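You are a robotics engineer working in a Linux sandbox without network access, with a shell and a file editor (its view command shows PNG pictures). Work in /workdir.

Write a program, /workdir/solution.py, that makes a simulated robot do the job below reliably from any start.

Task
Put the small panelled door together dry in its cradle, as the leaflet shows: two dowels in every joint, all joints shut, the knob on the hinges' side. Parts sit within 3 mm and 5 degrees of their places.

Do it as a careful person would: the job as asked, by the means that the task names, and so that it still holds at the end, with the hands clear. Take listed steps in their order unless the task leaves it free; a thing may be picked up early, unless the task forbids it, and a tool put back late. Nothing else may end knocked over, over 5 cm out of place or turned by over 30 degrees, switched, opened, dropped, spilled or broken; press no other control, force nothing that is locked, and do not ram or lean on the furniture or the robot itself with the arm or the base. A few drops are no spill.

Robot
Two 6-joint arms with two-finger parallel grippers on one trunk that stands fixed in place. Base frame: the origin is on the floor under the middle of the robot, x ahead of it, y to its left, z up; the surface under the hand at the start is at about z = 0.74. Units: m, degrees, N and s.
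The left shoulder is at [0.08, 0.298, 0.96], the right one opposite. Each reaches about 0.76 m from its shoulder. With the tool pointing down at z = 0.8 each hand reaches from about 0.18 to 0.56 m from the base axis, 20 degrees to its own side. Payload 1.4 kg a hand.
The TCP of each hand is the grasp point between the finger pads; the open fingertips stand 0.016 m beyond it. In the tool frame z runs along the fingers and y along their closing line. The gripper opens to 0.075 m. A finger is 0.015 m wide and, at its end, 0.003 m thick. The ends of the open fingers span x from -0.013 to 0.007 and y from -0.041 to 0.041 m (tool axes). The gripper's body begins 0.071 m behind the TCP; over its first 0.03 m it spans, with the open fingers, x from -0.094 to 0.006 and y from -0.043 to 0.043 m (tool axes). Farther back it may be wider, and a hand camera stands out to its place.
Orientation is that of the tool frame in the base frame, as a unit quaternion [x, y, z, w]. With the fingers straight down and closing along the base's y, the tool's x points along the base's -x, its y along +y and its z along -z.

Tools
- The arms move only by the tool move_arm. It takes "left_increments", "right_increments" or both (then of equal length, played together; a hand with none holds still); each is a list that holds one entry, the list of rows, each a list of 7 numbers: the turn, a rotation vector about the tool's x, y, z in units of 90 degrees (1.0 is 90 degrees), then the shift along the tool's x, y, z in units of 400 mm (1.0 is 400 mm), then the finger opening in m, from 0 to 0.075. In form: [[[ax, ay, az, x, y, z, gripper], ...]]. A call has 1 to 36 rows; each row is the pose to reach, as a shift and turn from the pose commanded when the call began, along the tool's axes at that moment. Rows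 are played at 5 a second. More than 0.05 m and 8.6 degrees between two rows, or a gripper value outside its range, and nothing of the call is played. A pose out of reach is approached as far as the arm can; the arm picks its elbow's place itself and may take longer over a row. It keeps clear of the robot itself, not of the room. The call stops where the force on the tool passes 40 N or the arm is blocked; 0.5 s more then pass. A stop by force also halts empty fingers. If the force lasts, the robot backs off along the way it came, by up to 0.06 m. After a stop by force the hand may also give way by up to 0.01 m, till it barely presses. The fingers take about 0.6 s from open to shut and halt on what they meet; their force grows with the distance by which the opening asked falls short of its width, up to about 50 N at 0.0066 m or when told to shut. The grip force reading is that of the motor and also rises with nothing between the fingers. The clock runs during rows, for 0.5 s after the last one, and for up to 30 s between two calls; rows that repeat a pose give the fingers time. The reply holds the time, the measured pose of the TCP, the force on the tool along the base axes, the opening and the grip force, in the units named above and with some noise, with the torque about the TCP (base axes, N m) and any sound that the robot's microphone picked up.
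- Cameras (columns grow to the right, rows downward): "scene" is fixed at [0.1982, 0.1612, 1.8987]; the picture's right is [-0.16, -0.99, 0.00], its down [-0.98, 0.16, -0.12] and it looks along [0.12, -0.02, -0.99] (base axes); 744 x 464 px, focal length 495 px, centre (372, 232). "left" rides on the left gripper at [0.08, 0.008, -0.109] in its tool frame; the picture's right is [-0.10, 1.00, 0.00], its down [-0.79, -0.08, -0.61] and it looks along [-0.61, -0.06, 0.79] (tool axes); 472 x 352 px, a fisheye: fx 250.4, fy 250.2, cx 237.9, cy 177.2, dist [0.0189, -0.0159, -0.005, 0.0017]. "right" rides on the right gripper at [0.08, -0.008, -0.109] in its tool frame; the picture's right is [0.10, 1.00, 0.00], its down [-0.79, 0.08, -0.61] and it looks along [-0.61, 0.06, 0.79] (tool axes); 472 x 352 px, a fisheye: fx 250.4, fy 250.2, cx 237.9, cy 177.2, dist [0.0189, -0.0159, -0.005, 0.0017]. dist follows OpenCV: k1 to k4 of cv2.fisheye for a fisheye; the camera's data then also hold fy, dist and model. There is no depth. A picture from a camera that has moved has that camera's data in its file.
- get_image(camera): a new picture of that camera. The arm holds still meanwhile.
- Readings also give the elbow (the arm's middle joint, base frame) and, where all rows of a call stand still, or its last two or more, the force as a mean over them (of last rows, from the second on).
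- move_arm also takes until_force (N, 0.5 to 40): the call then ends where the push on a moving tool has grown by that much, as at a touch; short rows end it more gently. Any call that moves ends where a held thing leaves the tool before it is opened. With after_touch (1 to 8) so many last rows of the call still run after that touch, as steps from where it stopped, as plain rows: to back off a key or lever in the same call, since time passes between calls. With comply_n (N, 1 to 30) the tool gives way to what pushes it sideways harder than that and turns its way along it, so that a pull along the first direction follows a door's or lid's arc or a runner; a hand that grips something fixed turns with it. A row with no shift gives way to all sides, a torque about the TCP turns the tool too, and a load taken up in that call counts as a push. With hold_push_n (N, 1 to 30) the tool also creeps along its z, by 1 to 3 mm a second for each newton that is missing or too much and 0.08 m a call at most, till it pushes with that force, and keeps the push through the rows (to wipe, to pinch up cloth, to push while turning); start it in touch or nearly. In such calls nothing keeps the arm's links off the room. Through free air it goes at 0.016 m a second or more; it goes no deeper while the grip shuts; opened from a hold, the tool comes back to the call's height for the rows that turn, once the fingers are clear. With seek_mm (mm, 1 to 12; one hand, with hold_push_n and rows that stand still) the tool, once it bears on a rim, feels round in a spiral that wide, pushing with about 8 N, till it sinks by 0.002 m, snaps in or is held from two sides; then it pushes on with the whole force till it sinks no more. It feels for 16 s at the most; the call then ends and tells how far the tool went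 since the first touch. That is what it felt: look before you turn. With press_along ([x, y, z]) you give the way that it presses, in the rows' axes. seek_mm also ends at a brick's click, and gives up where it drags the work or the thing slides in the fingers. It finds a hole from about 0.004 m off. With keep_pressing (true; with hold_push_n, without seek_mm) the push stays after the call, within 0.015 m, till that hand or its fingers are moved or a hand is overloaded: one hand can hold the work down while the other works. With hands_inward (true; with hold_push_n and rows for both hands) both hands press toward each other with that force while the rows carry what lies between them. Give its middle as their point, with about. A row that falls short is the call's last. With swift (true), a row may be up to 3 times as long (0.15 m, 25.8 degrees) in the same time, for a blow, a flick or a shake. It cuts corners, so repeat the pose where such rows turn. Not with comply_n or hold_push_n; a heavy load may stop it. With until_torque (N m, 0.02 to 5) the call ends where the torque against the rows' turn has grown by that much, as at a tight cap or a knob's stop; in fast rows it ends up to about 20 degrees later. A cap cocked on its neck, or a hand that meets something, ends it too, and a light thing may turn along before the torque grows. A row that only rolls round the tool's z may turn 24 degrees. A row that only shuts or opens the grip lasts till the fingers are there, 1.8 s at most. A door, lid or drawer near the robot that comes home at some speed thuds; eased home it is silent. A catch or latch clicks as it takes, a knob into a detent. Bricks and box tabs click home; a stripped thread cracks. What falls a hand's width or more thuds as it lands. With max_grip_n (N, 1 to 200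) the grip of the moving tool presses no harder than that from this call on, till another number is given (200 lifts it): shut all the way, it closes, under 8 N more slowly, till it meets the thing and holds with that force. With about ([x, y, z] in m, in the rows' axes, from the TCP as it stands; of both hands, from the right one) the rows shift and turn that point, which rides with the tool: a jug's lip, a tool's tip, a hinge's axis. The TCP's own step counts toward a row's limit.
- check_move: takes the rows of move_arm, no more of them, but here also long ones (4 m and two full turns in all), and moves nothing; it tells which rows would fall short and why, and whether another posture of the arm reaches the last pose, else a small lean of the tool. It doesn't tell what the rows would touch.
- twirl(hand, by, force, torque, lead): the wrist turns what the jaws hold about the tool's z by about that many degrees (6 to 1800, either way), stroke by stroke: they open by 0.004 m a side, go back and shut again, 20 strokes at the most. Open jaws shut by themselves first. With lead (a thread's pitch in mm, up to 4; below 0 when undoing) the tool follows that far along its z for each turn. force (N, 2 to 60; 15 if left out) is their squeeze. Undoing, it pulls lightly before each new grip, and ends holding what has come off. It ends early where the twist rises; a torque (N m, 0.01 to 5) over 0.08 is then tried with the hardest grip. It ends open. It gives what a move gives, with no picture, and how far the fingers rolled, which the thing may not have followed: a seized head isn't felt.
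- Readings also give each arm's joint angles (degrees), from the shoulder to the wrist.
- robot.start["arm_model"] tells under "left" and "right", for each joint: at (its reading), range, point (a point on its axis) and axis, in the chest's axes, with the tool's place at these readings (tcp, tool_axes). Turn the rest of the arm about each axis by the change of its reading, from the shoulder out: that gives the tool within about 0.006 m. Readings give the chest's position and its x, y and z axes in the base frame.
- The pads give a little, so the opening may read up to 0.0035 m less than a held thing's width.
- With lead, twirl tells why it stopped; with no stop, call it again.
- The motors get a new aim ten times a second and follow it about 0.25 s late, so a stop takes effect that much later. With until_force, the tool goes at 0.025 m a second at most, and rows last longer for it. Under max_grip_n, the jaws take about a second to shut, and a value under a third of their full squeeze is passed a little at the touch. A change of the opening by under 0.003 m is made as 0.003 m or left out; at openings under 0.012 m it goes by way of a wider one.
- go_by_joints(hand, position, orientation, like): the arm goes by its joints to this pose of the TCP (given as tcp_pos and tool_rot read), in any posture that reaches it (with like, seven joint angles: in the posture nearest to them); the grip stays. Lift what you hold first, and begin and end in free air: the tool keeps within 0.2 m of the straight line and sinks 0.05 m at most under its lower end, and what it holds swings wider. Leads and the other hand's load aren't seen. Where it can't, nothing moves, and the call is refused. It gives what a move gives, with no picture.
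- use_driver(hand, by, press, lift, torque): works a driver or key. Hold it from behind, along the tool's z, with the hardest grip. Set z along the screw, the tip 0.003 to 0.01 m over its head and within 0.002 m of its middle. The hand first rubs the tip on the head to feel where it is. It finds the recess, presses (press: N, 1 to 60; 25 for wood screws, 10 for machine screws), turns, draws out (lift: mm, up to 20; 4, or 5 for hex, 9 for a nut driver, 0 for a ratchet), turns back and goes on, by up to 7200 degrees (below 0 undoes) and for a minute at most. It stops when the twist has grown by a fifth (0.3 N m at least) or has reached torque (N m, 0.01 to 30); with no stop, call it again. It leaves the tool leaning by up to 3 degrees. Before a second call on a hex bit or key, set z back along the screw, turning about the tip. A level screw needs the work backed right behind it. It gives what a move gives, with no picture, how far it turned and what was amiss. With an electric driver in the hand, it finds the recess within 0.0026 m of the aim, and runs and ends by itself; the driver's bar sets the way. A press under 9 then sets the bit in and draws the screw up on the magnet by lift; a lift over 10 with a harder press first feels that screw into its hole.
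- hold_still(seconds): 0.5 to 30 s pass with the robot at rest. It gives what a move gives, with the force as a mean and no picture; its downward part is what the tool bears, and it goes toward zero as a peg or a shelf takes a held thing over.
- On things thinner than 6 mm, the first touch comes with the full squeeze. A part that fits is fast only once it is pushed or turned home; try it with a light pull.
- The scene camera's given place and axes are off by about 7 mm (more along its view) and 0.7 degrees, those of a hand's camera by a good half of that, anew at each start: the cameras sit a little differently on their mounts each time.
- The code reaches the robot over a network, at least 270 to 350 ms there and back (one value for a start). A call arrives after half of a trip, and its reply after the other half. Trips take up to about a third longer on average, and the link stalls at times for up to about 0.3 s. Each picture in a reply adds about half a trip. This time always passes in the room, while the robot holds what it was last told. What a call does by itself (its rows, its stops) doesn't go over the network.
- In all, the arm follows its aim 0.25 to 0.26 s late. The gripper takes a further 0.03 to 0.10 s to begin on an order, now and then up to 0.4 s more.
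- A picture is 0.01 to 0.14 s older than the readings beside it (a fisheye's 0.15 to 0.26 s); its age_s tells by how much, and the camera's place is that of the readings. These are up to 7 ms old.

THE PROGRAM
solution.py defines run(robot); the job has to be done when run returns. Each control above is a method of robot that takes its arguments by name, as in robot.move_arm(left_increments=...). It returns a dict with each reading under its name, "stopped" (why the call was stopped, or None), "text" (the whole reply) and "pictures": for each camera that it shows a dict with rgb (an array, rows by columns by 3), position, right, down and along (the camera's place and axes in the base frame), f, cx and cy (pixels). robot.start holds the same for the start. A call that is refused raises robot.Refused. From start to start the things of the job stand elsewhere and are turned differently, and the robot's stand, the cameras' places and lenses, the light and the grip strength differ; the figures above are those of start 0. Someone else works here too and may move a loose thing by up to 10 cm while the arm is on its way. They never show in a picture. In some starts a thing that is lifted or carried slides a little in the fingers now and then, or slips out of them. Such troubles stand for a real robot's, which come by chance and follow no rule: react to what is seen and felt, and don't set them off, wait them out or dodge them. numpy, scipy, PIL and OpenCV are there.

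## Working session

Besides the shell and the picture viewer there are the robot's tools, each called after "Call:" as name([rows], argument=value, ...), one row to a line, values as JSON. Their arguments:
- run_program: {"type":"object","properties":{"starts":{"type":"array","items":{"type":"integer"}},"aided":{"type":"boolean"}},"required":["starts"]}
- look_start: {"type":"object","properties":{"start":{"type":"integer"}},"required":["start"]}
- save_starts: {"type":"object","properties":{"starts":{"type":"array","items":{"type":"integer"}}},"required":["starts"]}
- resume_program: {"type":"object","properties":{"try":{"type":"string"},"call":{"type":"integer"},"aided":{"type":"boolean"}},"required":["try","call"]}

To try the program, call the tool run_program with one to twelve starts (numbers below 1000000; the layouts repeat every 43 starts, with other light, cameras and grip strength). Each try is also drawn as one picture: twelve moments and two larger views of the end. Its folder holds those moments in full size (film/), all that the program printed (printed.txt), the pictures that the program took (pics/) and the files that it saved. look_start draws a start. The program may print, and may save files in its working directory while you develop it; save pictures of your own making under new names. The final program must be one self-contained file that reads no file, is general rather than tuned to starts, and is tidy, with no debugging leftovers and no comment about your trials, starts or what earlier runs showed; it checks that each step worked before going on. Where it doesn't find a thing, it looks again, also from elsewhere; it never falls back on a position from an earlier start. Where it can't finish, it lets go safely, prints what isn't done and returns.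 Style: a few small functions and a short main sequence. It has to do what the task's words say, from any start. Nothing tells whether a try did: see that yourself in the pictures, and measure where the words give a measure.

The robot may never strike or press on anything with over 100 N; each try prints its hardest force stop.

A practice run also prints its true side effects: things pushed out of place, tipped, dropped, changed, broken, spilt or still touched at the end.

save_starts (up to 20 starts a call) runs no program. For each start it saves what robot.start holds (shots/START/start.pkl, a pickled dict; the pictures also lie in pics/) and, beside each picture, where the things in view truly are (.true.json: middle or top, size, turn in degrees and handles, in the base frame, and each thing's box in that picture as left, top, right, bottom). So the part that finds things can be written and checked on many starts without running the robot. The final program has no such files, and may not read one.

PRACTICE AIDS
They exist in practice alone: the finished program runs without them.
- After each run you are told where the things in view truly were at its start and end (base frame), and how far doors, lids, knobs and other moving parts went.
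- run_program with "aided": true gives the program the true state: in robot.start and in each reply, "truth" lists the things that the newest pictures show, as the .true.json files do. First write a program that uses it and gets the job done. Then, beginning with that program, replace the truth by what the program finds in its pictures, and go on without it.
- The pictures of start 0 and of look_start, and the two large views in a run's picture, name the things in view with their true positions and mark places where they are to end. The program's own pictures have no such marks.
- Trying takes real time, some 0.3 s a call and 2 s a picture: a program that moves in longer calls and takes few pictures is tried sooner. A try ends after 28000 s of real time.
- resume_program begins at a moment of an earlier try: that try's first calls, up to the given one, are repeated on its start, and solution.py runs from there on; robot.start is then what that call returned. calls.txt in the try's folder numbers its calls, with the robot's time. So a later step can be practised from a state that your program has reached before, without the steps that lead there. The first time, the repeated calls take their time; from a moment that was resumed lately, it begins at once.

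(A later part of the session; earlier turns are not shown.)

```bash
cd /workdir; ls; ls runs/026_start0; wc -l src/*.py exp/*.py
```

```text
L
__pycache__
an1.py
ba1.py
ba2.py
ba3.py
benches.pkl
build.sh
cr.py
crop.py
dims.py
exp
findcr.py
kin0.py
lib.py
lib0.py
mont.py
old
ortho.py
pics
plot.py
runs
shots
solution.py
src
start0
t1.py
t10.py
t2.py
t3.py
t4.py
t5.py
t6.py
t7.py
t8.py
t9.py
t_cal.py
t_cov.py
t_cov2.py
t_fit.py
t_look.py
t_ov.py
t_z.py
v
calls.txt
film
film.png
log.txt
pics
printed.txt
snaps.pkl
solution.py
state_260.pkl
state_293.pkl
state_326.pkl
state_359.pkl
  350 src/a_geom.py
  182 src/b_see.py
  250 src/c_hand.py
   29 src/d_survey.py
  192 src/e_find.py
  201 src/f_plan.py
  199 src/g_work.py
   16 exp/collect.py
   61 exp/dev.py
   12 exp/e1.py
   20 exp/e2.py
   28 exp/e3.py
   15 exp/e4.py
   22 exp/e5.py
   20 exp/e6.py
   23 exp/e7.py
   19 exp/e8.py
   29 exp/e9.py
    7 exp/f1.py
   15 exp/f2.py
 1690 total
```

```bash
cd /workdir; cat src/a_geom.py src/b_see.py
```

```text
"""Puts the small panelled door together in its cradle.

All places are kept in the bench frame: origin on the table under the middle of the cradle, y along the
cradle, z up. Things are found and followed by fitting their edges to the pictures.
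"""
from contextlib import suppress
from dataclasses import dataclass
from functools import cached_property, lru_cache
from itertools import islice, product

import cv2
import numpy as np
from scipy import ndimage
from scipy.optimize import least_squares
from scipy.spatial import ConvexHull
from scipy.spatial.transform import Rotation

MM = 0.001
DEG = np.pi / 180
UP = np.array([0.0, 0.0, 1.0])


class Trouble(Exception):
    """A step did not work."""


# ---------------------------------------------------------------- poses

def rx(a):
    c, s = np.cos(a), np.sin(a)
    return np.array([[1, 0, 0], [0, c, -s], [0, s, c]])


def ry(a):
    c, s = np.cos(a), np.sin(a)
    return np.array([[c, 0, s], [0, 1, 0], [-s, 0, c]])


def rz(a):
    c, s = np.cos(a), np.sin(a)
    return np.array([[c, -s, 0], [s, c, 0], [0, 0, 1]])


def pose(R=np.eye(3), p=(0, 0, 0)):
    T = np.eye(4)
    T[:3, :3], T[:3, 3] = R, p
    return T


def inv(T):
    return pose(T[:3, :3].T, -T[:3, :3].T @ T[:3, 3])


def twist(x):
    """The pose for a shift and a rotation vector."""
    return pose(cv2.Rodrigues(np.array(x[3:], float))[0], x[:3])


def twists(rows):
    poses = np.tile(np.eye(4), (len(rows), 1, 1))
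    poses[:, :3, :3], poses[:, :3, 3] = Rotation.from_rotvec(rows[:, 3:]).as_matrix(), rows[:, :3]
    return poses


def untwist(T):
    return np.r_[T[:3, 3], Rotation.from_matrix(T[:3, :3]).as_rotvec()]


def offset(A, B):
    """Shift and rotation vector that lead from A to B, in the outer axes."""
    return untwist(pose(B[:3, :3] @ A[:3, :3].T, B[:3, 3] - A[:3, 3]))


def shifted(T, d):
    return pose(T[:3, :3], T[:3, 3] + d)


def turned(T, point, turn):
    """A pose turned about a point by a rotation vector."""
    return pose(p=point) @ twist(np.r_[0, 0, 0, turn]) @ pose(p=-point) @ T


def carry(T, points):
    """Points moved by a pose, or by each of many."""
    points = np.asarray(points)
    return points @ np.swapaxes(T[..., :3, :3], -1, -2) + (T[:, None, :3, 3] if T.ndim > 2 else T[:3, 3])


def length(v):
    return np.linalg.norm(v, axis=-1)


def pointing(yaw, pitch, roll=0.0):
    """Tool axes: fingers down, leaning by pitch towards the heading yaw."""
    return rz(yaw) @ ry(-pitch) @ rx(roll) @ np.diag([-1.0, 1.0, -1.0])


# ---------------------------------------------------------------- an arm, from its foot

JOINT_LOW = np.array([-148, -88, -70, -178, -88, -118]) * DEG
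JOINT_HIGH = np.array([148, 118, 85, -2, 88, 118]) * DEG
WRIST_TO_TCP = np.array([0.044, 0, 0.1663])


def links(q):
    """The tool's pose, a point on each joint's axis, and these axes."""
    turret = rz(q[0])
    shoulder = turret @ [0.02, 0, 0]
    elbow = shoulder + turret @ ry(q[1]) @ [0, 0, 0.264]
    wrist = elbow + turret @ ry(q[1] + q[2]) @ [0.245, 0, 0.06]
    pitched = turret @ ry(q[1] + q[2] + q[3])
    centre = wrist + pitched @ [0, 0, -0.074]
    R = pitched @ rx(q[4]) @ rz(q[5]) @ pointing(0, 0)
    return (pose(R, centre + R @ WRIST_TO_TCP), np.array([0 * UP, shoulder, elbow, wrist, centre, centre]),
            np.array([UP, turret[:, 1], turret[:, 1], turret[:, 1], pitched[:, 0], -R[:, 2]]))


def forward(q):
    return links(q)[0]


def jacobian(q):
    T, points, axes = links(q)
    return np.vstack([np.cross(axes, T[:3, 3] - points).T, axes.T])


def inverse(T):
    """Joint angles for a tool pose, or for each of many; the elbow is straight where a pose is too far."""
    x, y, z = (T[..., :3, 3] - T[..., :3, :3] @ WRIST_TO_TCP).T
    turn = np.arctan2(y, x)
    ahead, left, up = np.moveaxis(T[..., :3, :3] * (-1, 1, -1), (-2, -1), (0, 1))
    ahead, left = np.cos(turn) * ahead + np.sin(turn) * left, np.cos(turn) * left - np.sin(turn) * ahead
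    pitch = np.arctan2(ahead[2], up[2])
    out, high = np.hypot(x, y) - 0.02 + 0.074 * np.sin(pitch), z + 0.074 * np.cos(pitch)
    upper, lower = 0.264, np.hypot(0.245, 0.06)
    bend = np.arccos(np.clip((out ** 2 + high ** 2 - upper ** 2 - lower ** 2) / (2 * upper * lower), -1, 1))
    shoulder = np.arctan2(out, high) - np.arctan2(lower * np.sin(bend), upper + lower * np.cos(bend))
    elbow = bend - np.arctan2(0.245, 0.06)
    return np.array([turn, shoulder, elbow, pitch - shoulder - elbow,
                     np.arcsin(np.clip(-left[2], -1, 1)), np.arctan2(left[0], left[1])]).T


def room(q):
    """The least angle that any joint has left."""
    return np.minimum(q - JOINT_LOW, JOINT_HIGH - q).min(-1)


def weight_torques(q):
    """About what each joint bears of the arm's own weight."""
    T, points, axes = links(q)
    centres = np.vstack([(points[1:5] + points[2:6]) / 2, carry(T, [-0.035, 0, -0.095])])
    weights = np.triu(np.ones((6, 5)), -1) * [14.4, 9.6, 4.6, 3.9, 7.4]
    levers = weights @ centres - weights.sum(1)[:, None] * points
    return levers[:, 0] * axes[:, 1] - levers[:, 1] * axes[:, 0]


# ---------------------------------------------------------------- shapes, given in mm

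def line(a, b, step=4):
    """Samples of a straight edge: rows of point and direction."""
    a, span = np.array(a, float), np.subtract(b, a)
    n = max(1, round(length(span) / step))
    return np.c_[(a + span * (np.arange(n)[:, None] + 0.5) / n) * MM, np.tile(span / length(span), (n, 1))]


def chain(points, step=4):
    return np.vstack([line(a, b, step) for a, b in zip(points, points[1:])])


def rectangle(x0, x1, y0, y1, z, step=4):
    return chain([(x0, y0, z), (x1, y0, z), (x1, y1, z), (x0, y1, z), (x0, y0, z)], step)


def ring(x, y, z, radius, n=14):
    a = (np.arange(n) + 0.5) * 2 * np.pi / n
    return np.c_[np.c_[x + radius * np.cos(a), y + radius * np.sin(a), z + 0 * a] * MM, -np.sin(a), np.cos(a), 0 * a]


def box_edges(x0, x1, y0, y1, z0, z1, step=4):
    posts = [line((x, y, z0), (x, y, z1), step) for x in (x0, x1) for y in (y0, y1)]
    return np.vstack([rectangle(x0, x1, y0, y1, z0, step), rectangle(x0, x1, y0, y1, z1, step), *posts])


def hull(points):
    """A convex solid as twelve planes."""
    return np.resize(np.unique(ConvexHull(np.array(points) * MM).equations.round(6), axis=0), (12, 4))


def box(x0, x1, y0, y1, z0, z1):
    return hull(list(product((x0, x1), (y0, y1), (z0, z1))))


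def rod(x, y, radius, z0, z1):
    return hull([(x + radius * np.cos(a), y + radius * np.sin(a), z)
                 for a in np.arange(10) * np.pi / 5 for z in (z0, z1)])


def distance(solids, points):
    """How far each point lies from the nearest solid at least; below zero inside."""
    return np.min([(planes[:, :3] @ points.T + planes[:, 3:]).max(0) for planes in solids], axis=0)


def hidden(eye, points, solids, grown):
    """Which points lie behind the solids when these are grown by so much?"""
    out = np.zeros(len(points), bool)
    for planes in solids:
        rate = planes[:, :3] @ (points - eye).T
        rate[rate == 0] = 1e-12
        meets = (grown - planes[:, :3] @ eye - planes[:, 3])[:, None] / rate
        out |= np.where(rate < 0, meets, 0).max(0).clip(0) < np.where(rate < 0, 1, meets).min(0).clip(None, 1)
    return out


class Shape:
    """Convex solids, the edges that show in pictures, and points that outline it for clearances."""

    def __init__(self, boxes, edges=None, solids=(), outline=()):
        self.solids = np.array([box(*b) for b in boxes] + list(solids))
        self.edges = np.vstack(edges or [box_edges(*b) for b in boxes])
        self.points = np.vstack([box_edges(*b, step=5) for b in boxes] + list(outline))[:, :3]


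JOINTS = (-125, 0, 125)
HOLES = [joint + side for joint in JOINTS for side in (-11, 11)]
STILE_TOP, RAIL_TOP = 45, 155


def cradle_shape():
    """The cradle, with the edges of the table's rim."""
    boxes, edges = [], [rectangle(-255, 415.5, -605.5, 602, 0, 20)]
    for s in (-1, 1):
        boxes += [(-40, 40, s * 151, s * 170, 0, 28.2), (s * 28.2, s * 40, -170, 170, 0, 6)]
        edges += [line((-40, s * 170, z), (40, s * 170, z), 6) for z in (0, 28.2)]
        for t, (near, far) in product((-1, 1), ((33.1, 57), (126.3, 170))):
            boxes += [(t * 13, t * 40, s * near, s * far, 0, 28.2)]
            top = [(13, near), (40, near), (40, far)] + [(13, far)] * (far < 170)
            edges += [chain([(t * x, s * y, 28.2) for x, y in top], 6)]
            edges += [line((t * 40, s * y, 6), (t * 40, s * y, 28.2), 6) for y in (near, far)]
        edges += [line((s * x, a, 6), (s * x, a + 66, 6), 7) for x in (28.2, 40) for a in (-125, -33, 59)]
    return Shape(boxes, edges)


def hinge_stile_shape():
    edges = [rectangle(-12, 12, -150, 150, 22.5, 5)] + [ring(0, y, 22.5, 5.1) for y in HOLES]
    edges += [rectangle(-3, 3, s * 19.2, s * 106, 22.5, 7) for s in (-1, 1)]
    return Shape([(-12, 12, -150, 150, -22.5, 22.5)], edges)


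def rack_shape():
    holes = [ring(x, y, 11, 5.4, 8) for x in (-22.5, 22.5) for y in range(-90, 91, 36)]
    return Shape([(-43, 43, -110, 110, -11, 11)], [box_edges(-43, 43, -110, 110, -11, 11, 7)] + holes)


def rail_shape(grooves):
    edges = [box_edges(-12, 12, -25, 25, -55, 55, 3)] + [ring(0, y, z, 5.1) for y in (-11, 11) for z in (-55, 55)]
    for s, z in product(grooves, (-55, 55)):
        edges += [chain([(-3, s * 25, z), (-3, s * 19, z), (3, s * 19, z), (3, s * 25, z)], 2),
                  line((np.sign(z) * 3, s * 25, -55), (np.sign(z) * 3, s * 25, 55), 5)]
    return Shape([(-12, 12, -25, 25, -55, 55)], edges)


LEAFLET = [(-10, -211.5, -10), (-10, 211.5, -10), (135, 211.5, 258), (135, -211.5, 258)]
SHAPES = {
    'cradle': cradle_shape(),
    'hinge stile': hinge_stile_shape(),
    'rack': rack_shape(),
    'dowel': Shape([], [ring(0, 0, 20, 3.9, 12), ring(0, 0, -18.8, 4.7, 12), line((0, -5, -17), (0, -5, 17), 2.5),
                        line((0, 5, -17), (0, 5, 17), 2.5)],
                   [rod(0, 0, 5.1, -20, 20)], [ring(0, 0, z, 5, 8) for z in range(-20, 21, 5)]),
    'rail': rail_shape([]),
    'end rail': rail_shape([1]),
    'middle rail': rail_shape([-1, 1]),
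    'panel': Shape([(-2.5, 2.5, -43, 43, -60, 60)]),
    'knob stile': Shape([(-12, 12, -150, 150, -22.5, 22.5), (-34, -12, -11, 11, -11, 11)],
                        [box_edges(-12, 12, -150, 150, -22.5, 22.5, 5)]),
    'stand': Shape([(-30, 30, -115, 115, -14, 14)], [box_edges(-30, 30, -115, 115, -14, 14, 6)]),
    'leaflet': Shape([], [chain(LEAFLET + LEAFLET[:1], 15)], [hull(LEAFLET + [(260, y, -10) for y in (-212, 212)])],
                     [chain(LEAFLET + LEAFLET[:1], 8)]),
    'trunk': Shape([(-60, 165, -450, 450, 770, 848), (10, 115, 250, 350, 848, 1000), (10, 115, -350, -250, 848, 1000)]),
}

FINGER_BACK = [(13.5, 3.0), (6.5, 4.3), (-7.5, 6.9), (-12.5, 8.1), (-17.5, 10.0), (-27.5, 14.0), (-47.5, 22.6)]


@lru_cache(None)
def gripper_shape(opening):
    """The gripper with its camera at an opening given in mm."""
    solids, outline, edges = [], [], []
    for s in (-1, 1):
        def section(z, thick):
            return [(x, s * (opening / 2 + y), z) for x, y in ((6.7, 0), (6.7, thick), (z - 18, thick), (z - 18, 0))]
        for a, b in (((16, 3), (-12, 8)), ((-12, 8), (-52, 25)), ((-52, 25), (-71, 26))):
            solids += [hull(section(*a) + section(*b))]
            outline += [line(p, q) for p, q in zip(section(*a), section(*b))]
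        outline += [chain(section(16, 3) + section(16, 3)[:1], 3)]
        edges += [chain([(6.5, s * (opening / 2 + y), z) for z, y in FINGER_BACK], 2),
                  line((-11.3, s * opening / 2, 5), (-31.4, s * (opening / 2 + 1.2), -14), 2),
                  line((6.5, s * (opening / 2 + 1), 15.5), (6.5, s * (opening / 2 + 2), 15.5), 0.15)]
    boxes = [(-94, 7, -45, 45, -101, -66), (-90, 0, -45, 45, -210, -101), (0, 65, -15, 15, -150, -118),
             (65, 108, -25, 25, -145, -100)]
    shape = Shape([], edges, solids + [box(*b) for b in boxes], outline + [box_edges(*b, step=9) for b in boxes])
    shape.seen = shape.solids[:-2]
    return shape


def facing(kind, poses, eye):
    """The poses, those of dowels turned so that x and z point to the eye's side."""
    if kind == 'dowel':
        poses, sight = poses.copy(), eye - poses[..., :3, 3]
        poses[..., :3, 2] *= np.where((poses[..., :3, 2] * sight).sum(-1, keepdims=True) < 0, -1, 1)
        side = np.cross(poses[..., :3, 2], sight)
        poses[..., :3, 1] = side / length(side)[..., None]
        poses[..., :3, 0] = np.cross(poses[..., :3, 1], poses[..., :3, 2])
    return poses


@dataclass(eq=False)
class Thing:
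    kind: str
    T: np.ndarray
    opening: int = 0

    @property
    def shape(self):
        return gripper_shape(self.opening) if self.kind == 'gripper' else SHAPES[self.kind]

    @property
    def family(self):
        return self.kind.split()[-1]

    @property
    def at(self):
        return self.T[:3, 3]

    def solids(self):
        return self.shape.solids @ inv(self.T)

    def points(self):
        return carry(self.T, self.shape.points)

    def foot(self):
        """The point under its middle that is as low as any of it."""
        return np.r_[self.at[:2], self.points()[:, 2].min()]

    def edges(self, eye):
        """Its edge samples that face an eye: rows of point and direction."""
        edges, T = self.shape.edges, facing(self.kind, self.T, eye)
        if self.kind != 'gripper':
            edges = edges[~hidden(carry(inv(T), eye), edges[:, :3], self.shape.solids, -0.7 * MM)]
        return np.c_[carry(T, edges[:, :3]), edges[:, 3:] @ T[:3, :3].T]

# ---------------------------------------------------------------- pictures

class View:
    """A picture with its camera's pose T, and the gripper that shows in it."""

    def __init__(self, picture, T, gripper):
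        self.rgb, self.T, self.gripper = np.asarray(picture['rgb']), T, gripper
        self.focal = np.array([picture['f'], picture['fy']])
        self.centre = np.array([picture['cx'], picture['cy']])
        self.fisheye, self.layers = picture['dist'], {}

    @property
    def eye(self):
        return self.T[:3, 3]

    def move(self, T):
        """Gives the camera another pose; its gripper goes with it."""
        self.gripper.T = T @ inv(self.T) @ self.gripper.T
        self.T = T

    @cached_property
    def tones(self):
        """Brightness and red minus blue, in linear light."""
        light = cv2.GaussianBlur((self.rgb.astype(np.float32) / 255 + 0.02) ** 2, (0, 0), 0.6)
        return np.dstack([light.mean(-1), 1.3 * (light[..., 0] - light[..., 2])])

    @cached_property
    def warmth(self):
        """Near zero on the blue table, a third on grey things and over a half on wood."""
        colour = cv2.GaussianBlur(self.rgb.astype(np.float32), (0, 0), 0.7) + 6
        warmth = np.log(colour[..., 0] / colour[..., 2])
        return warmth - min(np.percentile(warmth, 8), -0.2)

    def strange_wood(self, known):
        """One where wood shows on the table that belongs to no known thing."""
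        table = np.zeros(self.warmth.shape, np.uint8)
        cv2.fillPoly(table, [self.project(rectangle(-251, 411, -601, 598, 0, 20)[:, :3]).astype(np.int32)], 1)
        for thing in known:
            outline = cv2.convexHull(self.project(thing.points()).round().astype(np.int32))
            cv2.fillPoly(table, [outline], 0)
            cv2.polylines(table, [outline], True, 0, 3)
        return table * (self.warmth > 0.5)

    def slopes(self, leeway):
        """Eight pictures, one under the other: how surely an edge of each direction lies within so many pixels."""
        du, dv = np.gradient(self.tones, axis=(1, 0))
        slopes = np.dstack([length(du * np.cos(a) + dv * np.sin(a)) for a in np.arange(8) * np.pi / 8])
        steepest = slopes.max(-1, keepdims=True) + 1e-9
        slopes = np.clip(8 * steepest / self.tones[..., :1] ** 0.75 - 0.4, 0, 1) * (slopes / steepest) ** 6
        slopes = cv2.dilate(slopes.astype(np.float32), np.ones((2 * leeway - 1,) * 2))
        slopes = cv2.GaussianBlur(slopes, (0, 0), leeway / 2)
        return np.vstack(np.moveaxis(1000 * slopes - 700 * slopes.mean(-1, keepdims=True), -1, 0)).astype(np.int16)

    def match(self, uv, run, leeway):
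        """How well edges run by these pixels in these directions."""
        if leeway not in self.layers:
            self.layers[leeway] = self.slopes(leeway)
        layer = np.round(np.arctan2(run[..., 0], -run[..., 1]) / np.pi * 8) % 8
        return sample(self.layers[leeway], uv + layer[..., None] * (0, len(self.rgb))) * self.shows(uv) / 1000

    def project(self, points, T=None):
        T = self.T if T is None else T
        local = (points - T[..., None, :3, 3]) @ T[..., :3, :3]
        off_axis = np.maximum(np.hypot(local[..., 0], local[..., 1]), 1e-9)
        angle = np.minimum(np.arctan2(off_axis, local[..., 2]), 1.5)
        radius = angle * np.polyval([*self.fisheye[::-1], 1], angle ** 2)
        return local[..., :2] * (radius / off_axis)[..., None] * self.focal + self.centre

    def shows(self, uv):
        inside = np.all((uv > 4) & (uv < np.array(self.rgb.shape[1::-1]) - 5), axis=-1)
        return inside & (length(uv - self.centre) < 255)

    def clear(self, points, things):
        """Which points the view shows, past these things and its own gripper."""
        clear = self.shows(self.project(points))
        solids = np.concatenate([self.gripper.shape.seen @ inv(self.gripper.T)] + [t.solids() for t in things])
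        points = points[clear]
        points = points + (self.eye - points) * (2.5 * MM / length(self.eye - points))[:, None]
        clear[clear] = ~hidden(self.eye, points, solids, 0.8 * MM)
        return clear

    def open_edges(self, thing, others):
        """The thing's edge samples that this view can see."""
        edges = thing.edges(self.eye)
        if thing.kind == 'gripper':
            return edges
        return edges[self.clear(edges[:, :3], [t for t in others if t is not thing])]

    def find_edges(self, points, directions, reach):
        """Per edge sample: pixels that it moves across per metre, pixels to the edge found, and its strength."""
        uv = self.project(points)
        rates = np.stack([self.project(points + 1e-4 * axis) - uv for axis in np.eye(3)], -1) / 1e-4
        along = (rates @ directions[..., None])[..., 0]
        along /= length(along)[:, None] + 1e-9
        across, steps = along[:, ::-1] * [1, -1], np.arange(-reach - 1, reach + 1.01, 0.5)
        strip = uv[:, None] + steps[:, None] * across[:, None]
        profile = sum(sample(self.tones, strip + k * along[:, None], cv2.INTER_CUBIC) for k in (-1, 0, 1)) / 3
        slope = 4 * length(profile[:, 2:] - profile[:, :-2]) / profile[..., 0].mean(1)[:, None].clip(1e-3) ** 0.75
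        before, here, after, steps = slope[:, :-2], slope[:, 1:-1], slope[:, 2:], steps[2:-2]
        peaks = here * ((here >= before) & (here > after))
        best = np.arange(len(uv)), (np.minimum(peaks, 1 + 0.2 * peaks) * np.exp(-1.5 * (steps / reach) ** 2)).argmax(1)
        fine = (before - after)[best] / np.minimum((before - 2 * here + after)[best], -1e-6)
        return (across[:, None] @ rates)[:, 0], steps[best[1]] + 0.25 * fine.clip(-1, 1), peaks[best]


def sample(image, uv, how=cv2.INTER_LINEAR):
    if not uv.size:
        return np.zeros(uv.shape[:-1] + image.shape[2:])
    rows = np.resize(uv.astype(np.float32), (uv.size // 1024 + 1, 512, 2))
    found = cv2.remap(image, rows, None, how, borderMode=cv2.BORDER_REPLICATE)
    return found.reshape(-1, *image.shape[2:])[:uv.size // 2].reshape(uv.shape[:-1] + image.shape[2:])


@dataclass
class Fit:
    move: np.ndarray
    information: np.ndarray
    support: float
    samples: int


def spread(*sigmas):
    """Standard deviations of a pose, from three in mm and three in degrees."""
    return np.maximum(np.array(sigmas, float), 1e-3) * ([MM] * 3 + [DEG] * 3)


def align(group, views, others, sigma, pivot=None, reaches=(4, 3, 2, 1.5)):
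    """Finds how a group of things must move for its edges to fit the views: by about sigma, in the pivot's axes."""
    pivot = group[0].T if pivot is None else pivot
    seen = [(view, np.vstack([view.open_edges(thing, others) for thing in group])) for view in views]
    seen = [(view, edges) for view, edges in seen if len(edges)]
    x, move = np.zeros(6), np.eye(4)
    if not seen:
        return Fit(move, np.zeros((6, 6)), 0.0, 0)
    for reach in reaches:
        found = []
        for view, edges in seen:
            points = carry(move, edges[:, :3])
            rates, gap, strength = view.find_edges(points, edges[:, 3:] @ move[:3, :3].T, reach)
            turning = np.cross(points - carry(pivot, x[:3]), rates)
            found.append(np.c_[rates @ pivot[:3, :3], turning @ pivot[:3, :3], gap, strength])
        found = np.vstack(found)
        J, gap, trust = found[:, :6], found[:, 6], np.clip(2 * found[:, 7] - 0.4, 0, 1)
        step = np.zeros(6)
        for width in (0.8, 0.5, 0.3, 0.25):
            weight = 4 * trust / (1 + ((gap - J @ step) / (width * reach)) ** 2) ** 2
            information = J.T @ (weight[:, None] * J)
            step = np.linalg.solve(information + np.diag(sigma ** -2.0), J.T @ (weight * gap) - x / sigma ** 2)
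        x += step
        move = pivot @ twist(x) @ inv(pivot)
    return Fit(move, information, np.mean(trust * (abs(gap - J @ step) < 0.6)), len(gap))


def locate(view, landmarks, others, sigma, reaches=(4, 3, 2, 1.5)):
    """Corrects a view's pose by the edges of things whose places are known."""
    fit = align(landmarks, [view], others, sigma, view.T, reaches)
    view.move(inv(fit.move) @ view.T)
    return fit


CRADLE = [Thing('cradle', np.eye(4)), Thing('hinge stile', pose(p=(0, 0, 22.5 * MM)))]


def search(view, edges, doubt):
    """Gives a view the pose that lays edges best on the picture's, among random mixtures of the rows of doubt."""
    run = view.project(edges[:, :3] + 1e-4 * edges[:, 3:]) - view.project(edges[:, :3])
    random, mixtures = np.random.default_rng(0), np.zeros((1, len(doubt)))
    for count, scale, leeway in ((9000, 1.3, 5), (3000, 0.35, 4), (2000, 0.2, 2), (1500, 0.1, 1)):
        mixtures = np.resize(mixtures, (count, len(doubt)))
        mixtures[30:] += scale * random.normal(size=mixtures[30:].shape)
        poses = view.T @ twists(mixtures @ doubt)
        uv = view.project(edges[:, :3], poses)
        score = view.match(uv, run, leeway).mean(1) - 0.003 * (mixtures ** 2).sum(1)
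        order = np.argsort(-score)[:30]
        mixtures = mixtures[order]
    view.move(poses[order[0]])


def camera_pose(picture):
    axes = np.array([picture['right'], picture['down'], picture['along']]).T
    return pose(Rotation.from_matrix(axes).as_matrix(), picture['position'])
```

```bash
cd /workdir; cat src/c_hand.py src/d_survey.py
```

```text
# ---------------------------------------------------------------- a hand

# The model of an arm: foot (6), joint zeros (6), bending per N m (6), play (6), camera on its mount (6).
MODEL_GUESS = np.r_[0, 0, 0, 0, -0.8, 0, np.zeros(6), 0.05, 0.03, 0.05, 0.62, 0.75, 0.35, -0.12, 0, 0, 0, -0.03, 0, np.zeros(6)] * DEG
MODEL_SPREAD = np.r_[spread(60, 90, 3, 0.3, 0.5, 2), np.array([0.01, 2, 2, 2, 3, 1.5]) * DEG,
                     np.array([0.001, 0.05, 0.08, 0.3, 0.3, 0.1, 0.05, 0.02, 0.02, 0.03, 0.06, 0.06]) * DEG,
                     spread(4, 4, 9, 0.5, 0.5, 0.5)]
BENCH_GUESS = pose(p=(0.47, 0.08, 0.74))
JOINT_SCATTER = np.array([0.06, 0.03, 0.04, 0.07, 0.12, 0.15]) * DEG
PLAY = 0.14 * DEG
STIFFNESS = np.array([80, 80, 80, 10, 10, 10])
DESCENT_BIAS = np.array([0, 0.4, 0, 0, 0, 0]) * DEG
FLEX = np.array([0.05, 0.05, 0.07, 0.4, 0.6, 0.35]) * DEG


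class Hand:
    """An arm with its gripper and camera. Its readings are turned into true poses by a model fitted to pictures."""

    def __init__(self, robot, side):
        self.robot, self.side, self.sign = robot, side, 1 if side == 'left' else -1
        self.foot = pose(p=(0.06, 0.3 * self.sign, 0.96))
        self.stand, self.spread = inv(BENCH_GUESS) @ self.foot, MODEL_SPREAD
        self.mount = pose(rz(self.sign * 5.65 * DEG)) @ pose(ry(-37.75 * DEG) @ rz(90 * DEG), (0.0804, 0, -0.1094))
        self.model, self.sightings, self.finger_fits = MODEL_GUESS, {}, []
        self.opening, self.lag, self.strain, self.q = 0.075, np.zeros(6), np.zeros(6), None
        self.load, self.tip, self.bias = None, np.zeros(3), DESCENT_BIAS
        self.read(robot.start)
        self.aim = self.q

    def read(self, reply):
        R = Rotation.from_quat(reply[f'{self.side}_tool_rot']).as_matrix()
        self.stands_at(pose(R, reply[f'{self.side}_tcp_pos']))
        self.reply, self.gap = reply, reply[f'{self.side}_opening']
        self.force = np.array(reply.get(f'{self.side}_mean force', reply[f'{self.side}_wrist_force']))

    def stands_at(self, reading):
        q = inverse(inv(self.foot) @ reading)
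        if self.q is not None:
            self.lag = np.clip(self.lag + (q - self.q) / PLAY, -1, 1)
        self.q = q

    @staticmethod
    def bend(model, torques, lag):
        """True joint angles less the read ones."""
        return model[6:12] + model[12:18] * torques + model[18:24] * lag

    @property
    def base(self):
        return self.stand @ twist(self.model[:6])

    @property
    def camera(self):
        return self.mount @ twist(self.model[24:])

    def tool_at(self, q):
        return self.base @ forward(q + self.bend(self.model, weight_torques(q), self.lag) + FLEX * self.strain)

    @property
    def tool(self):
        return self.tool_at(self.q)

    def joints_for(self, T):
        """The readings at which the tool truly has this pose."""
        q = inverse(inv(self.base) @ T)
        return q - self.bend(self.model, weight_torques(q), self.lag) - FLEX * self.strain

    def within_reach(self, T, pivot, most=50):
        """The readings for a pose that leans about a pivot as little as the arm needs, and that lean in degrees."""
        axis = np.cross(pivot - self.base[:3, 3], UP)
        for lean in sorted(np.arange(-most, most + 0.1, 0.5), key=abs):
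            q = self.joints_for(turned(T, pivot, axis / length(axis) * lean * DEG))
            if room(q) > 1.5 * DEG:
                return q, abs(lean)
        return None, np.inf

    def near(self, T):
        """The readings for a pose, leaning about the tip of what it holds if need be."""
        q, _ = self.within_reach(T, carry(T, self.tip))
        if q is None:
            raise Trouble(f'the {self.side} arm does not reach there')
        return q

    def gripper(self, T=None, opening=None):
        opening = self.gap if opening is None else opening
        return Thing('gripper', self.tool if T is None else T, round(opening / MM))

    def body(self, T):
        """The gripper and what it holds, with the tool at a pose."""
        if self.load is None:
            return [self.gripper(T, max(self.gap, self.opening))]
        return [self.gripper(T), Thing(self.load.kind, T @ self.load.T)]

    def lowest(self, T):
        return min(part.points()[:, 2].min() for part in self.body(T))

    def play_rows(self, joints, **options):
        """Moves through these joint angles, one row each."""
        for first in range(0, len(joints), 36):
            back = inv(forward(self.aim))
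            rows = [untwist(back @ forward(q)) for q in joints[first:first + 36]]
            rows = [[*map(float, row[3:] / (90 * DEG)), *map(float, row[:3] / 0.4), self.opening] for row in rows]
            self.read(self.robot.move_arm(**{f'{self.side}_increments': [rows]}, **options))
            self.aim = joints[first:first + 36][-1]
            if self.reply['stopped']:
                self.aim = self.q
                raise Trouble(f"the {self.side} arm was stopped: {self.reply['stopped']}")

    def travel(self, waypoints, step=0.04, rest=1):
        """Moves by the joints through the waypoints, in rows of at most step that ease in and out."""
        path, self.bias = [self.aim], DESCENT_BIAS
        for q in waypoints:
            path += list(np.linspace(path[-1], q, 5)[1:])
        poses = [forward(q) for q in path]
        moves = np.array([offset(a, b) for a, b in zip(poses, poses[1:])])
        need = np.r_[0, np.cumsum(np.maximum(length(moves[:, :3]) / step, length(moves[:, 3:]) / (8 * DEG)) + 1e-6)]
        share = np.linspace(0, 1, int(1.3 * need[-1]) + 2)[1:]
        share -= 0.29 * np.sin(2 * np.pi * share) / (2 * np.pi)
        joints = np.array([np.interp(share * need[-1], need, column) for column in np.array(path).T]).T
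        self.play_rows(list(joints) + [path[-1]] * rest)

    def steer(self, T, heights):
        """Comes down through heights in mm over a pose, and corrects the aim each time for sag and friction."""
        for height in heights:
            q = self.near(shifted(T, height * MM * UP))
            way = offset(forward(self.aim), forward(q + self.bias))
            count = 1 + int(max(length(way[:3]) / (8 * MM), length(way[3:]) / (3 * DEG)))
            self.play_rows([*np.linspace(self.aim, q + self.bias, count + 1)[1:], q + self.bias])
            self.bias = self.bias + 0.5 * (q - self.q)
            log('      steer', height, (carry(self.tool, self.tip) - carry(self.tool_at(q), self.tip)) / MM, (self.q - q) / DEG)  # DEV

    def press(self, T, force, sways=()):
        """Pushes the tip down with a force, at the height it has come to, and otherwise keeps to a pose.

        The joints are soft, so each is aimed as far ahead as its share of the push bends it. The sways are
        rotation vectors by which the tool rocks meanwhile. Returns how far above its place the tip then is.
        """
        level = shifted(T, (self.above(T) - 0.04 * MM * force) * UP)
        tip = carry(level, self.tip)
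        self.strain = force * (np.array([UP, np.cross(tip - level[:3, 3], UP)]) @ self.base[:3, :3]).ravel() @ jacobian(self.q)
        aims = [self.near(turned(level, tip, sway)) - self.strain / STIFFNESS for sway in [0 * UP, *sways]]
        count = 2 + int(abs(aims[0] - self.aim).max() / (3 * DEG))
        self.play_rows([*np.linspace(self.aim, aims[0], count + 1)[1:], *aims[1:], aims[0], aims[0]])
        log('  press', force, len(sways), (carry(self.tool, self.tip) - carry(T, self.tip)) / MM, offset(T, self.tool)[3:] / DEG, self.force)  # DEV
        return self.above(T)

    def above(self, T):
        """How much higher the tip is than it would be at a pose."""
        return (carry(self.tool, self.tip) - carry(T, self.tip))[2]

    def go_by_joints(self, q):
        T = self.foot @ forward(q)
        self.read(self.robot.go_by_joints(hand=self.side, position=T[:3, 3].tolist(),
                                          orientation=Rotation.from_matrix(T[:3, :3]).as_quat().tolist()))
        self.aim = q

    def parked(self):
        return inverse(pose(pointing(self.sign * 60 * DEG, 0), (0.08, 0.19 * self.sign, 0.04)))

    def set_opening(self, opening, **options):
        self.opening = float(opening)
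        self.play_rows([self.aim] * 2, **options)

    def picture(self):
        picture = self.robot.get_image(camera=self.side)['pictures'][self.side]
        self.stands_at(camera_pose(picture) @ inv(self.mount))
        view = View(picture, self.tool @ self.camera, self.gripper())
        view.q, view.torques, view.lag = self.q, weight_torques(self.q), self.lag
        return view

    def stands_beside(self, other):
        """Takes the bench's place over from the other arm."""
        self.stand = shifted(self.stand, other.model[:3] * (1, 1, 0))
        self.spread = np.r_[15 * MM, 15 * MM, MODEL_SPREAD[2:]]

    def predict(self, model, view):
        """The poses of tool and camera that a model tells for a view."""
        tool = self.stand @ twist(model[:6]) @ forward(view.q + self.bend(model, view.torques, view.lag))
        return tool, tool @ self.mount @ twist(model[24:])

    def expect(self, view):
        view.gripper.T, view.T = self.predict(self.model, view)

    def fit_fingers(self, view):
        """Notes where the fingers show, which tells how the camera sits on its mount."""
        self.expect(view)
        fingers = Thing('gripper', view.gripper.T, view.gripper.opening)
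        if not self.finger_fits:
            edges = fingers.shape.edges
            rim = 1.5 * MM * np.outer(np.sign(edges[:, 1] * edges[:, 0]), (0, 1, 0))
            outside, inside = (carry(fingers.T, edges[:, :3] + side * rim) for side in (1, -1))
            light = cv2.GaussianBlur(np.log(view.rgb.max(-1).astype(np.float32) + 10), (0, 0), 1)
            shifts = product(range(-12, 13, 2), range(-12, 13, 2), range(-27, 28, 3))
            poses = np.array([view.T @ pose(p=np.array(shift) * MM) for shift in shifts])
            lit = [sample(light, view.project(p, poses)).mean(1) for p in (outside, inside)]
            fingers.T = view.T @ inv(poses[np.argmax(lit[0] - lit[1])]) @ fingers.T
        fit = align([fingers], [view], [], spread(5, 5, 9, 0.4, 0.4, 0.4), view.T)
        if fit.support > 0.65:
            self.finger_fits.append((inv(fit.move @ fingers.T) @ view.T, np.linalg.cholesky(fit.information / 4 + np.eye(6)).T))

    def sight(self, view):
        """Looks for the cradle in a view, as widely as the model is in doubt, and keeps what shows for the model."""
        self.expect(view)
        scatter = np.kron(np.eye(2), self.base[:3, :3]) @ jacobian(view.q)
        scatter[:3] += np.cross(scatter[3:].T, view.eye - view.gripper.at).T
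        scatter = np.kron(np.eye(2), view.T[:3, :3].T) @ scatter * JOINT_SCATTER
        doubt = [100 * untwist(inv(view.T) @ self.predict(self.model + row / 100, view)[1]) for row in self.doubts]
        doubt = np.vstack([doubt, scatter.T])
        sigma = length(doubt.T)
        unsure = length(sigma[3:]) > 1 * DEG
        edges = np.vstack([view.open_edges(thing, CRADLE) for thing in CRADLE])
        if len(edges) < (250 if unsure else 30):
            return
        if unsure:
            search(view, edges[::1 + len(edges) // 300], np.linalg.cholesky(doubt.T @ doubt).T)
        reaches = (4, 3, 3, 2, 1.5)
        fit = locate(view, CRADLE, CRADLE, np.minimum(2 * sigma, spread(15, 15, 15, 3, 3, 3)), reaches)
        log('  sight', sigma / UNIT, round(fit.support, 2), fit.samples)  # DEV
        if fit.support < (0.72 if unsure else 0.6):
            return self.expect(view)
        scatter = 2 * np.linalg.inv(fit.information + np.eye(6)) + scatter @ scatter.T
        self.sightings[view] = view.T, np.linalg.inv(np.linalg.cholesky(scatter))

    def refit(self):
        def misfit(model):
            parts = [weight @ untwist(inv(T) @ self.predict(model, view)[1]) for view, (T, weight) in self.sightings.items()]
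            parts += [weight @ untwist(inv(T) @ self.mount @ twist(model[24:])) for T, weight in self.finger_fits]
            parts = [part / (1 + part @ part / 20) ** 0.25 for part in parts]
            return np.concatenate([*parts, (model - MODEL_GUESS) / self.spread])
        fit = least_squares(misfit, self.model, x_scale=MODEL_SPREAD, max_nfev=10)
        self.model = fit.x
        self.doubts = np.linalg.inv(np.linalg.cholesky(fit.jac.T @ fit.jac))

    def learn(self, view):
        """Fits the model anew, also to where the fingers and the cradle show in this view."""
        self.fit_fingers(view)
        self.refit()
        self.sight(view)
        self.refit()

    def review(self, views):
        """Goes over the views once more with the model as it now is."""
        for view in views:
            self.sight(view)
        self.refit()
        if len(self.sightings) < 3 or not self.finger_fits:
            raise Trouble(f'the {self.side} camera does not show the cradle well enough')
        for view in views:
            self.sight(view)

# ---------------------------------------------------------------- the survey

# Where each hand looks from: a point on the bench, and the tool's yaw, pitch and roll in degrees.
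LOOKOUTS = {
    'left': [((0, 0), (-25, -10, 0)), ((0, -60), (-90, -5, 0)), ((0, 30), (-85, -15, 25)), ((-90, 60), (-50, -15, -12)),
             ((0, 20), (70, -25, 0)), ((60, 200), (0, 5, 10)), ((150, 120), (-35, 20, 0)),
             ((-60, 300), (-70, -15, -10)), ((-100, 330), (10, -25, 0)), ((120, 430), (20, 20, 0)),
             ((100, 300), (85, -10, -30)), ((-80, 470), (75, 0, 0)), ((60, 480), (60, 15, 0))],
    'right': [((0, -160), (20, -10, 0)), ((0, -60), (90, -5, 0)), ((20, -60), (85, -20, -25)),
              ((-90, -150), (45, -15, 12)), ((0, -330), (80, -20, -20)), ((150, -120), (35, 20, 0)),
              ((80, -280), (0, 5, -10)), ((-80, -380), (-15, -25, 0)), ((80, -480), (-25, 15, 0)),
              ((30, -330), (-80, -20, 20)), ((-100, -470), (-75, 0, 0)), ((30, -500), (-55, 10, 0))],
}


def lookout(hand, target, angles, height):
    """A pose that aims the camera at a point of the bench from above a height, or as near to that as the arm gets."""
    R = pointing(*np.array(angles) * DEG)
    sight = R @ (-0.5, 0, 0.866)
    eye = np.array([*target, 0]) * MM + sight * (height + 0.12) / sight[2]
    place = eye - R @ hand.mount[:3, 3]
    place[2] = max(place[2], height - (gripper_shape(75).points @ R[2]).min())
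    outward = (place - hand.base[:3, 3]) * (1, 1, 0)
    for back in sorted(np.arange(-0.2, 0.4, 0.01), key=abs):
        T = pose(R, place - back * outward / length(outward))
        if room(q := hand.joints_for(T)) > 4 * DEG and length(forward(q)[:2, 3]) > 0.15:
            return T
    raise Trouble(f'the {hand.side} arm does not reach its lookout')
```

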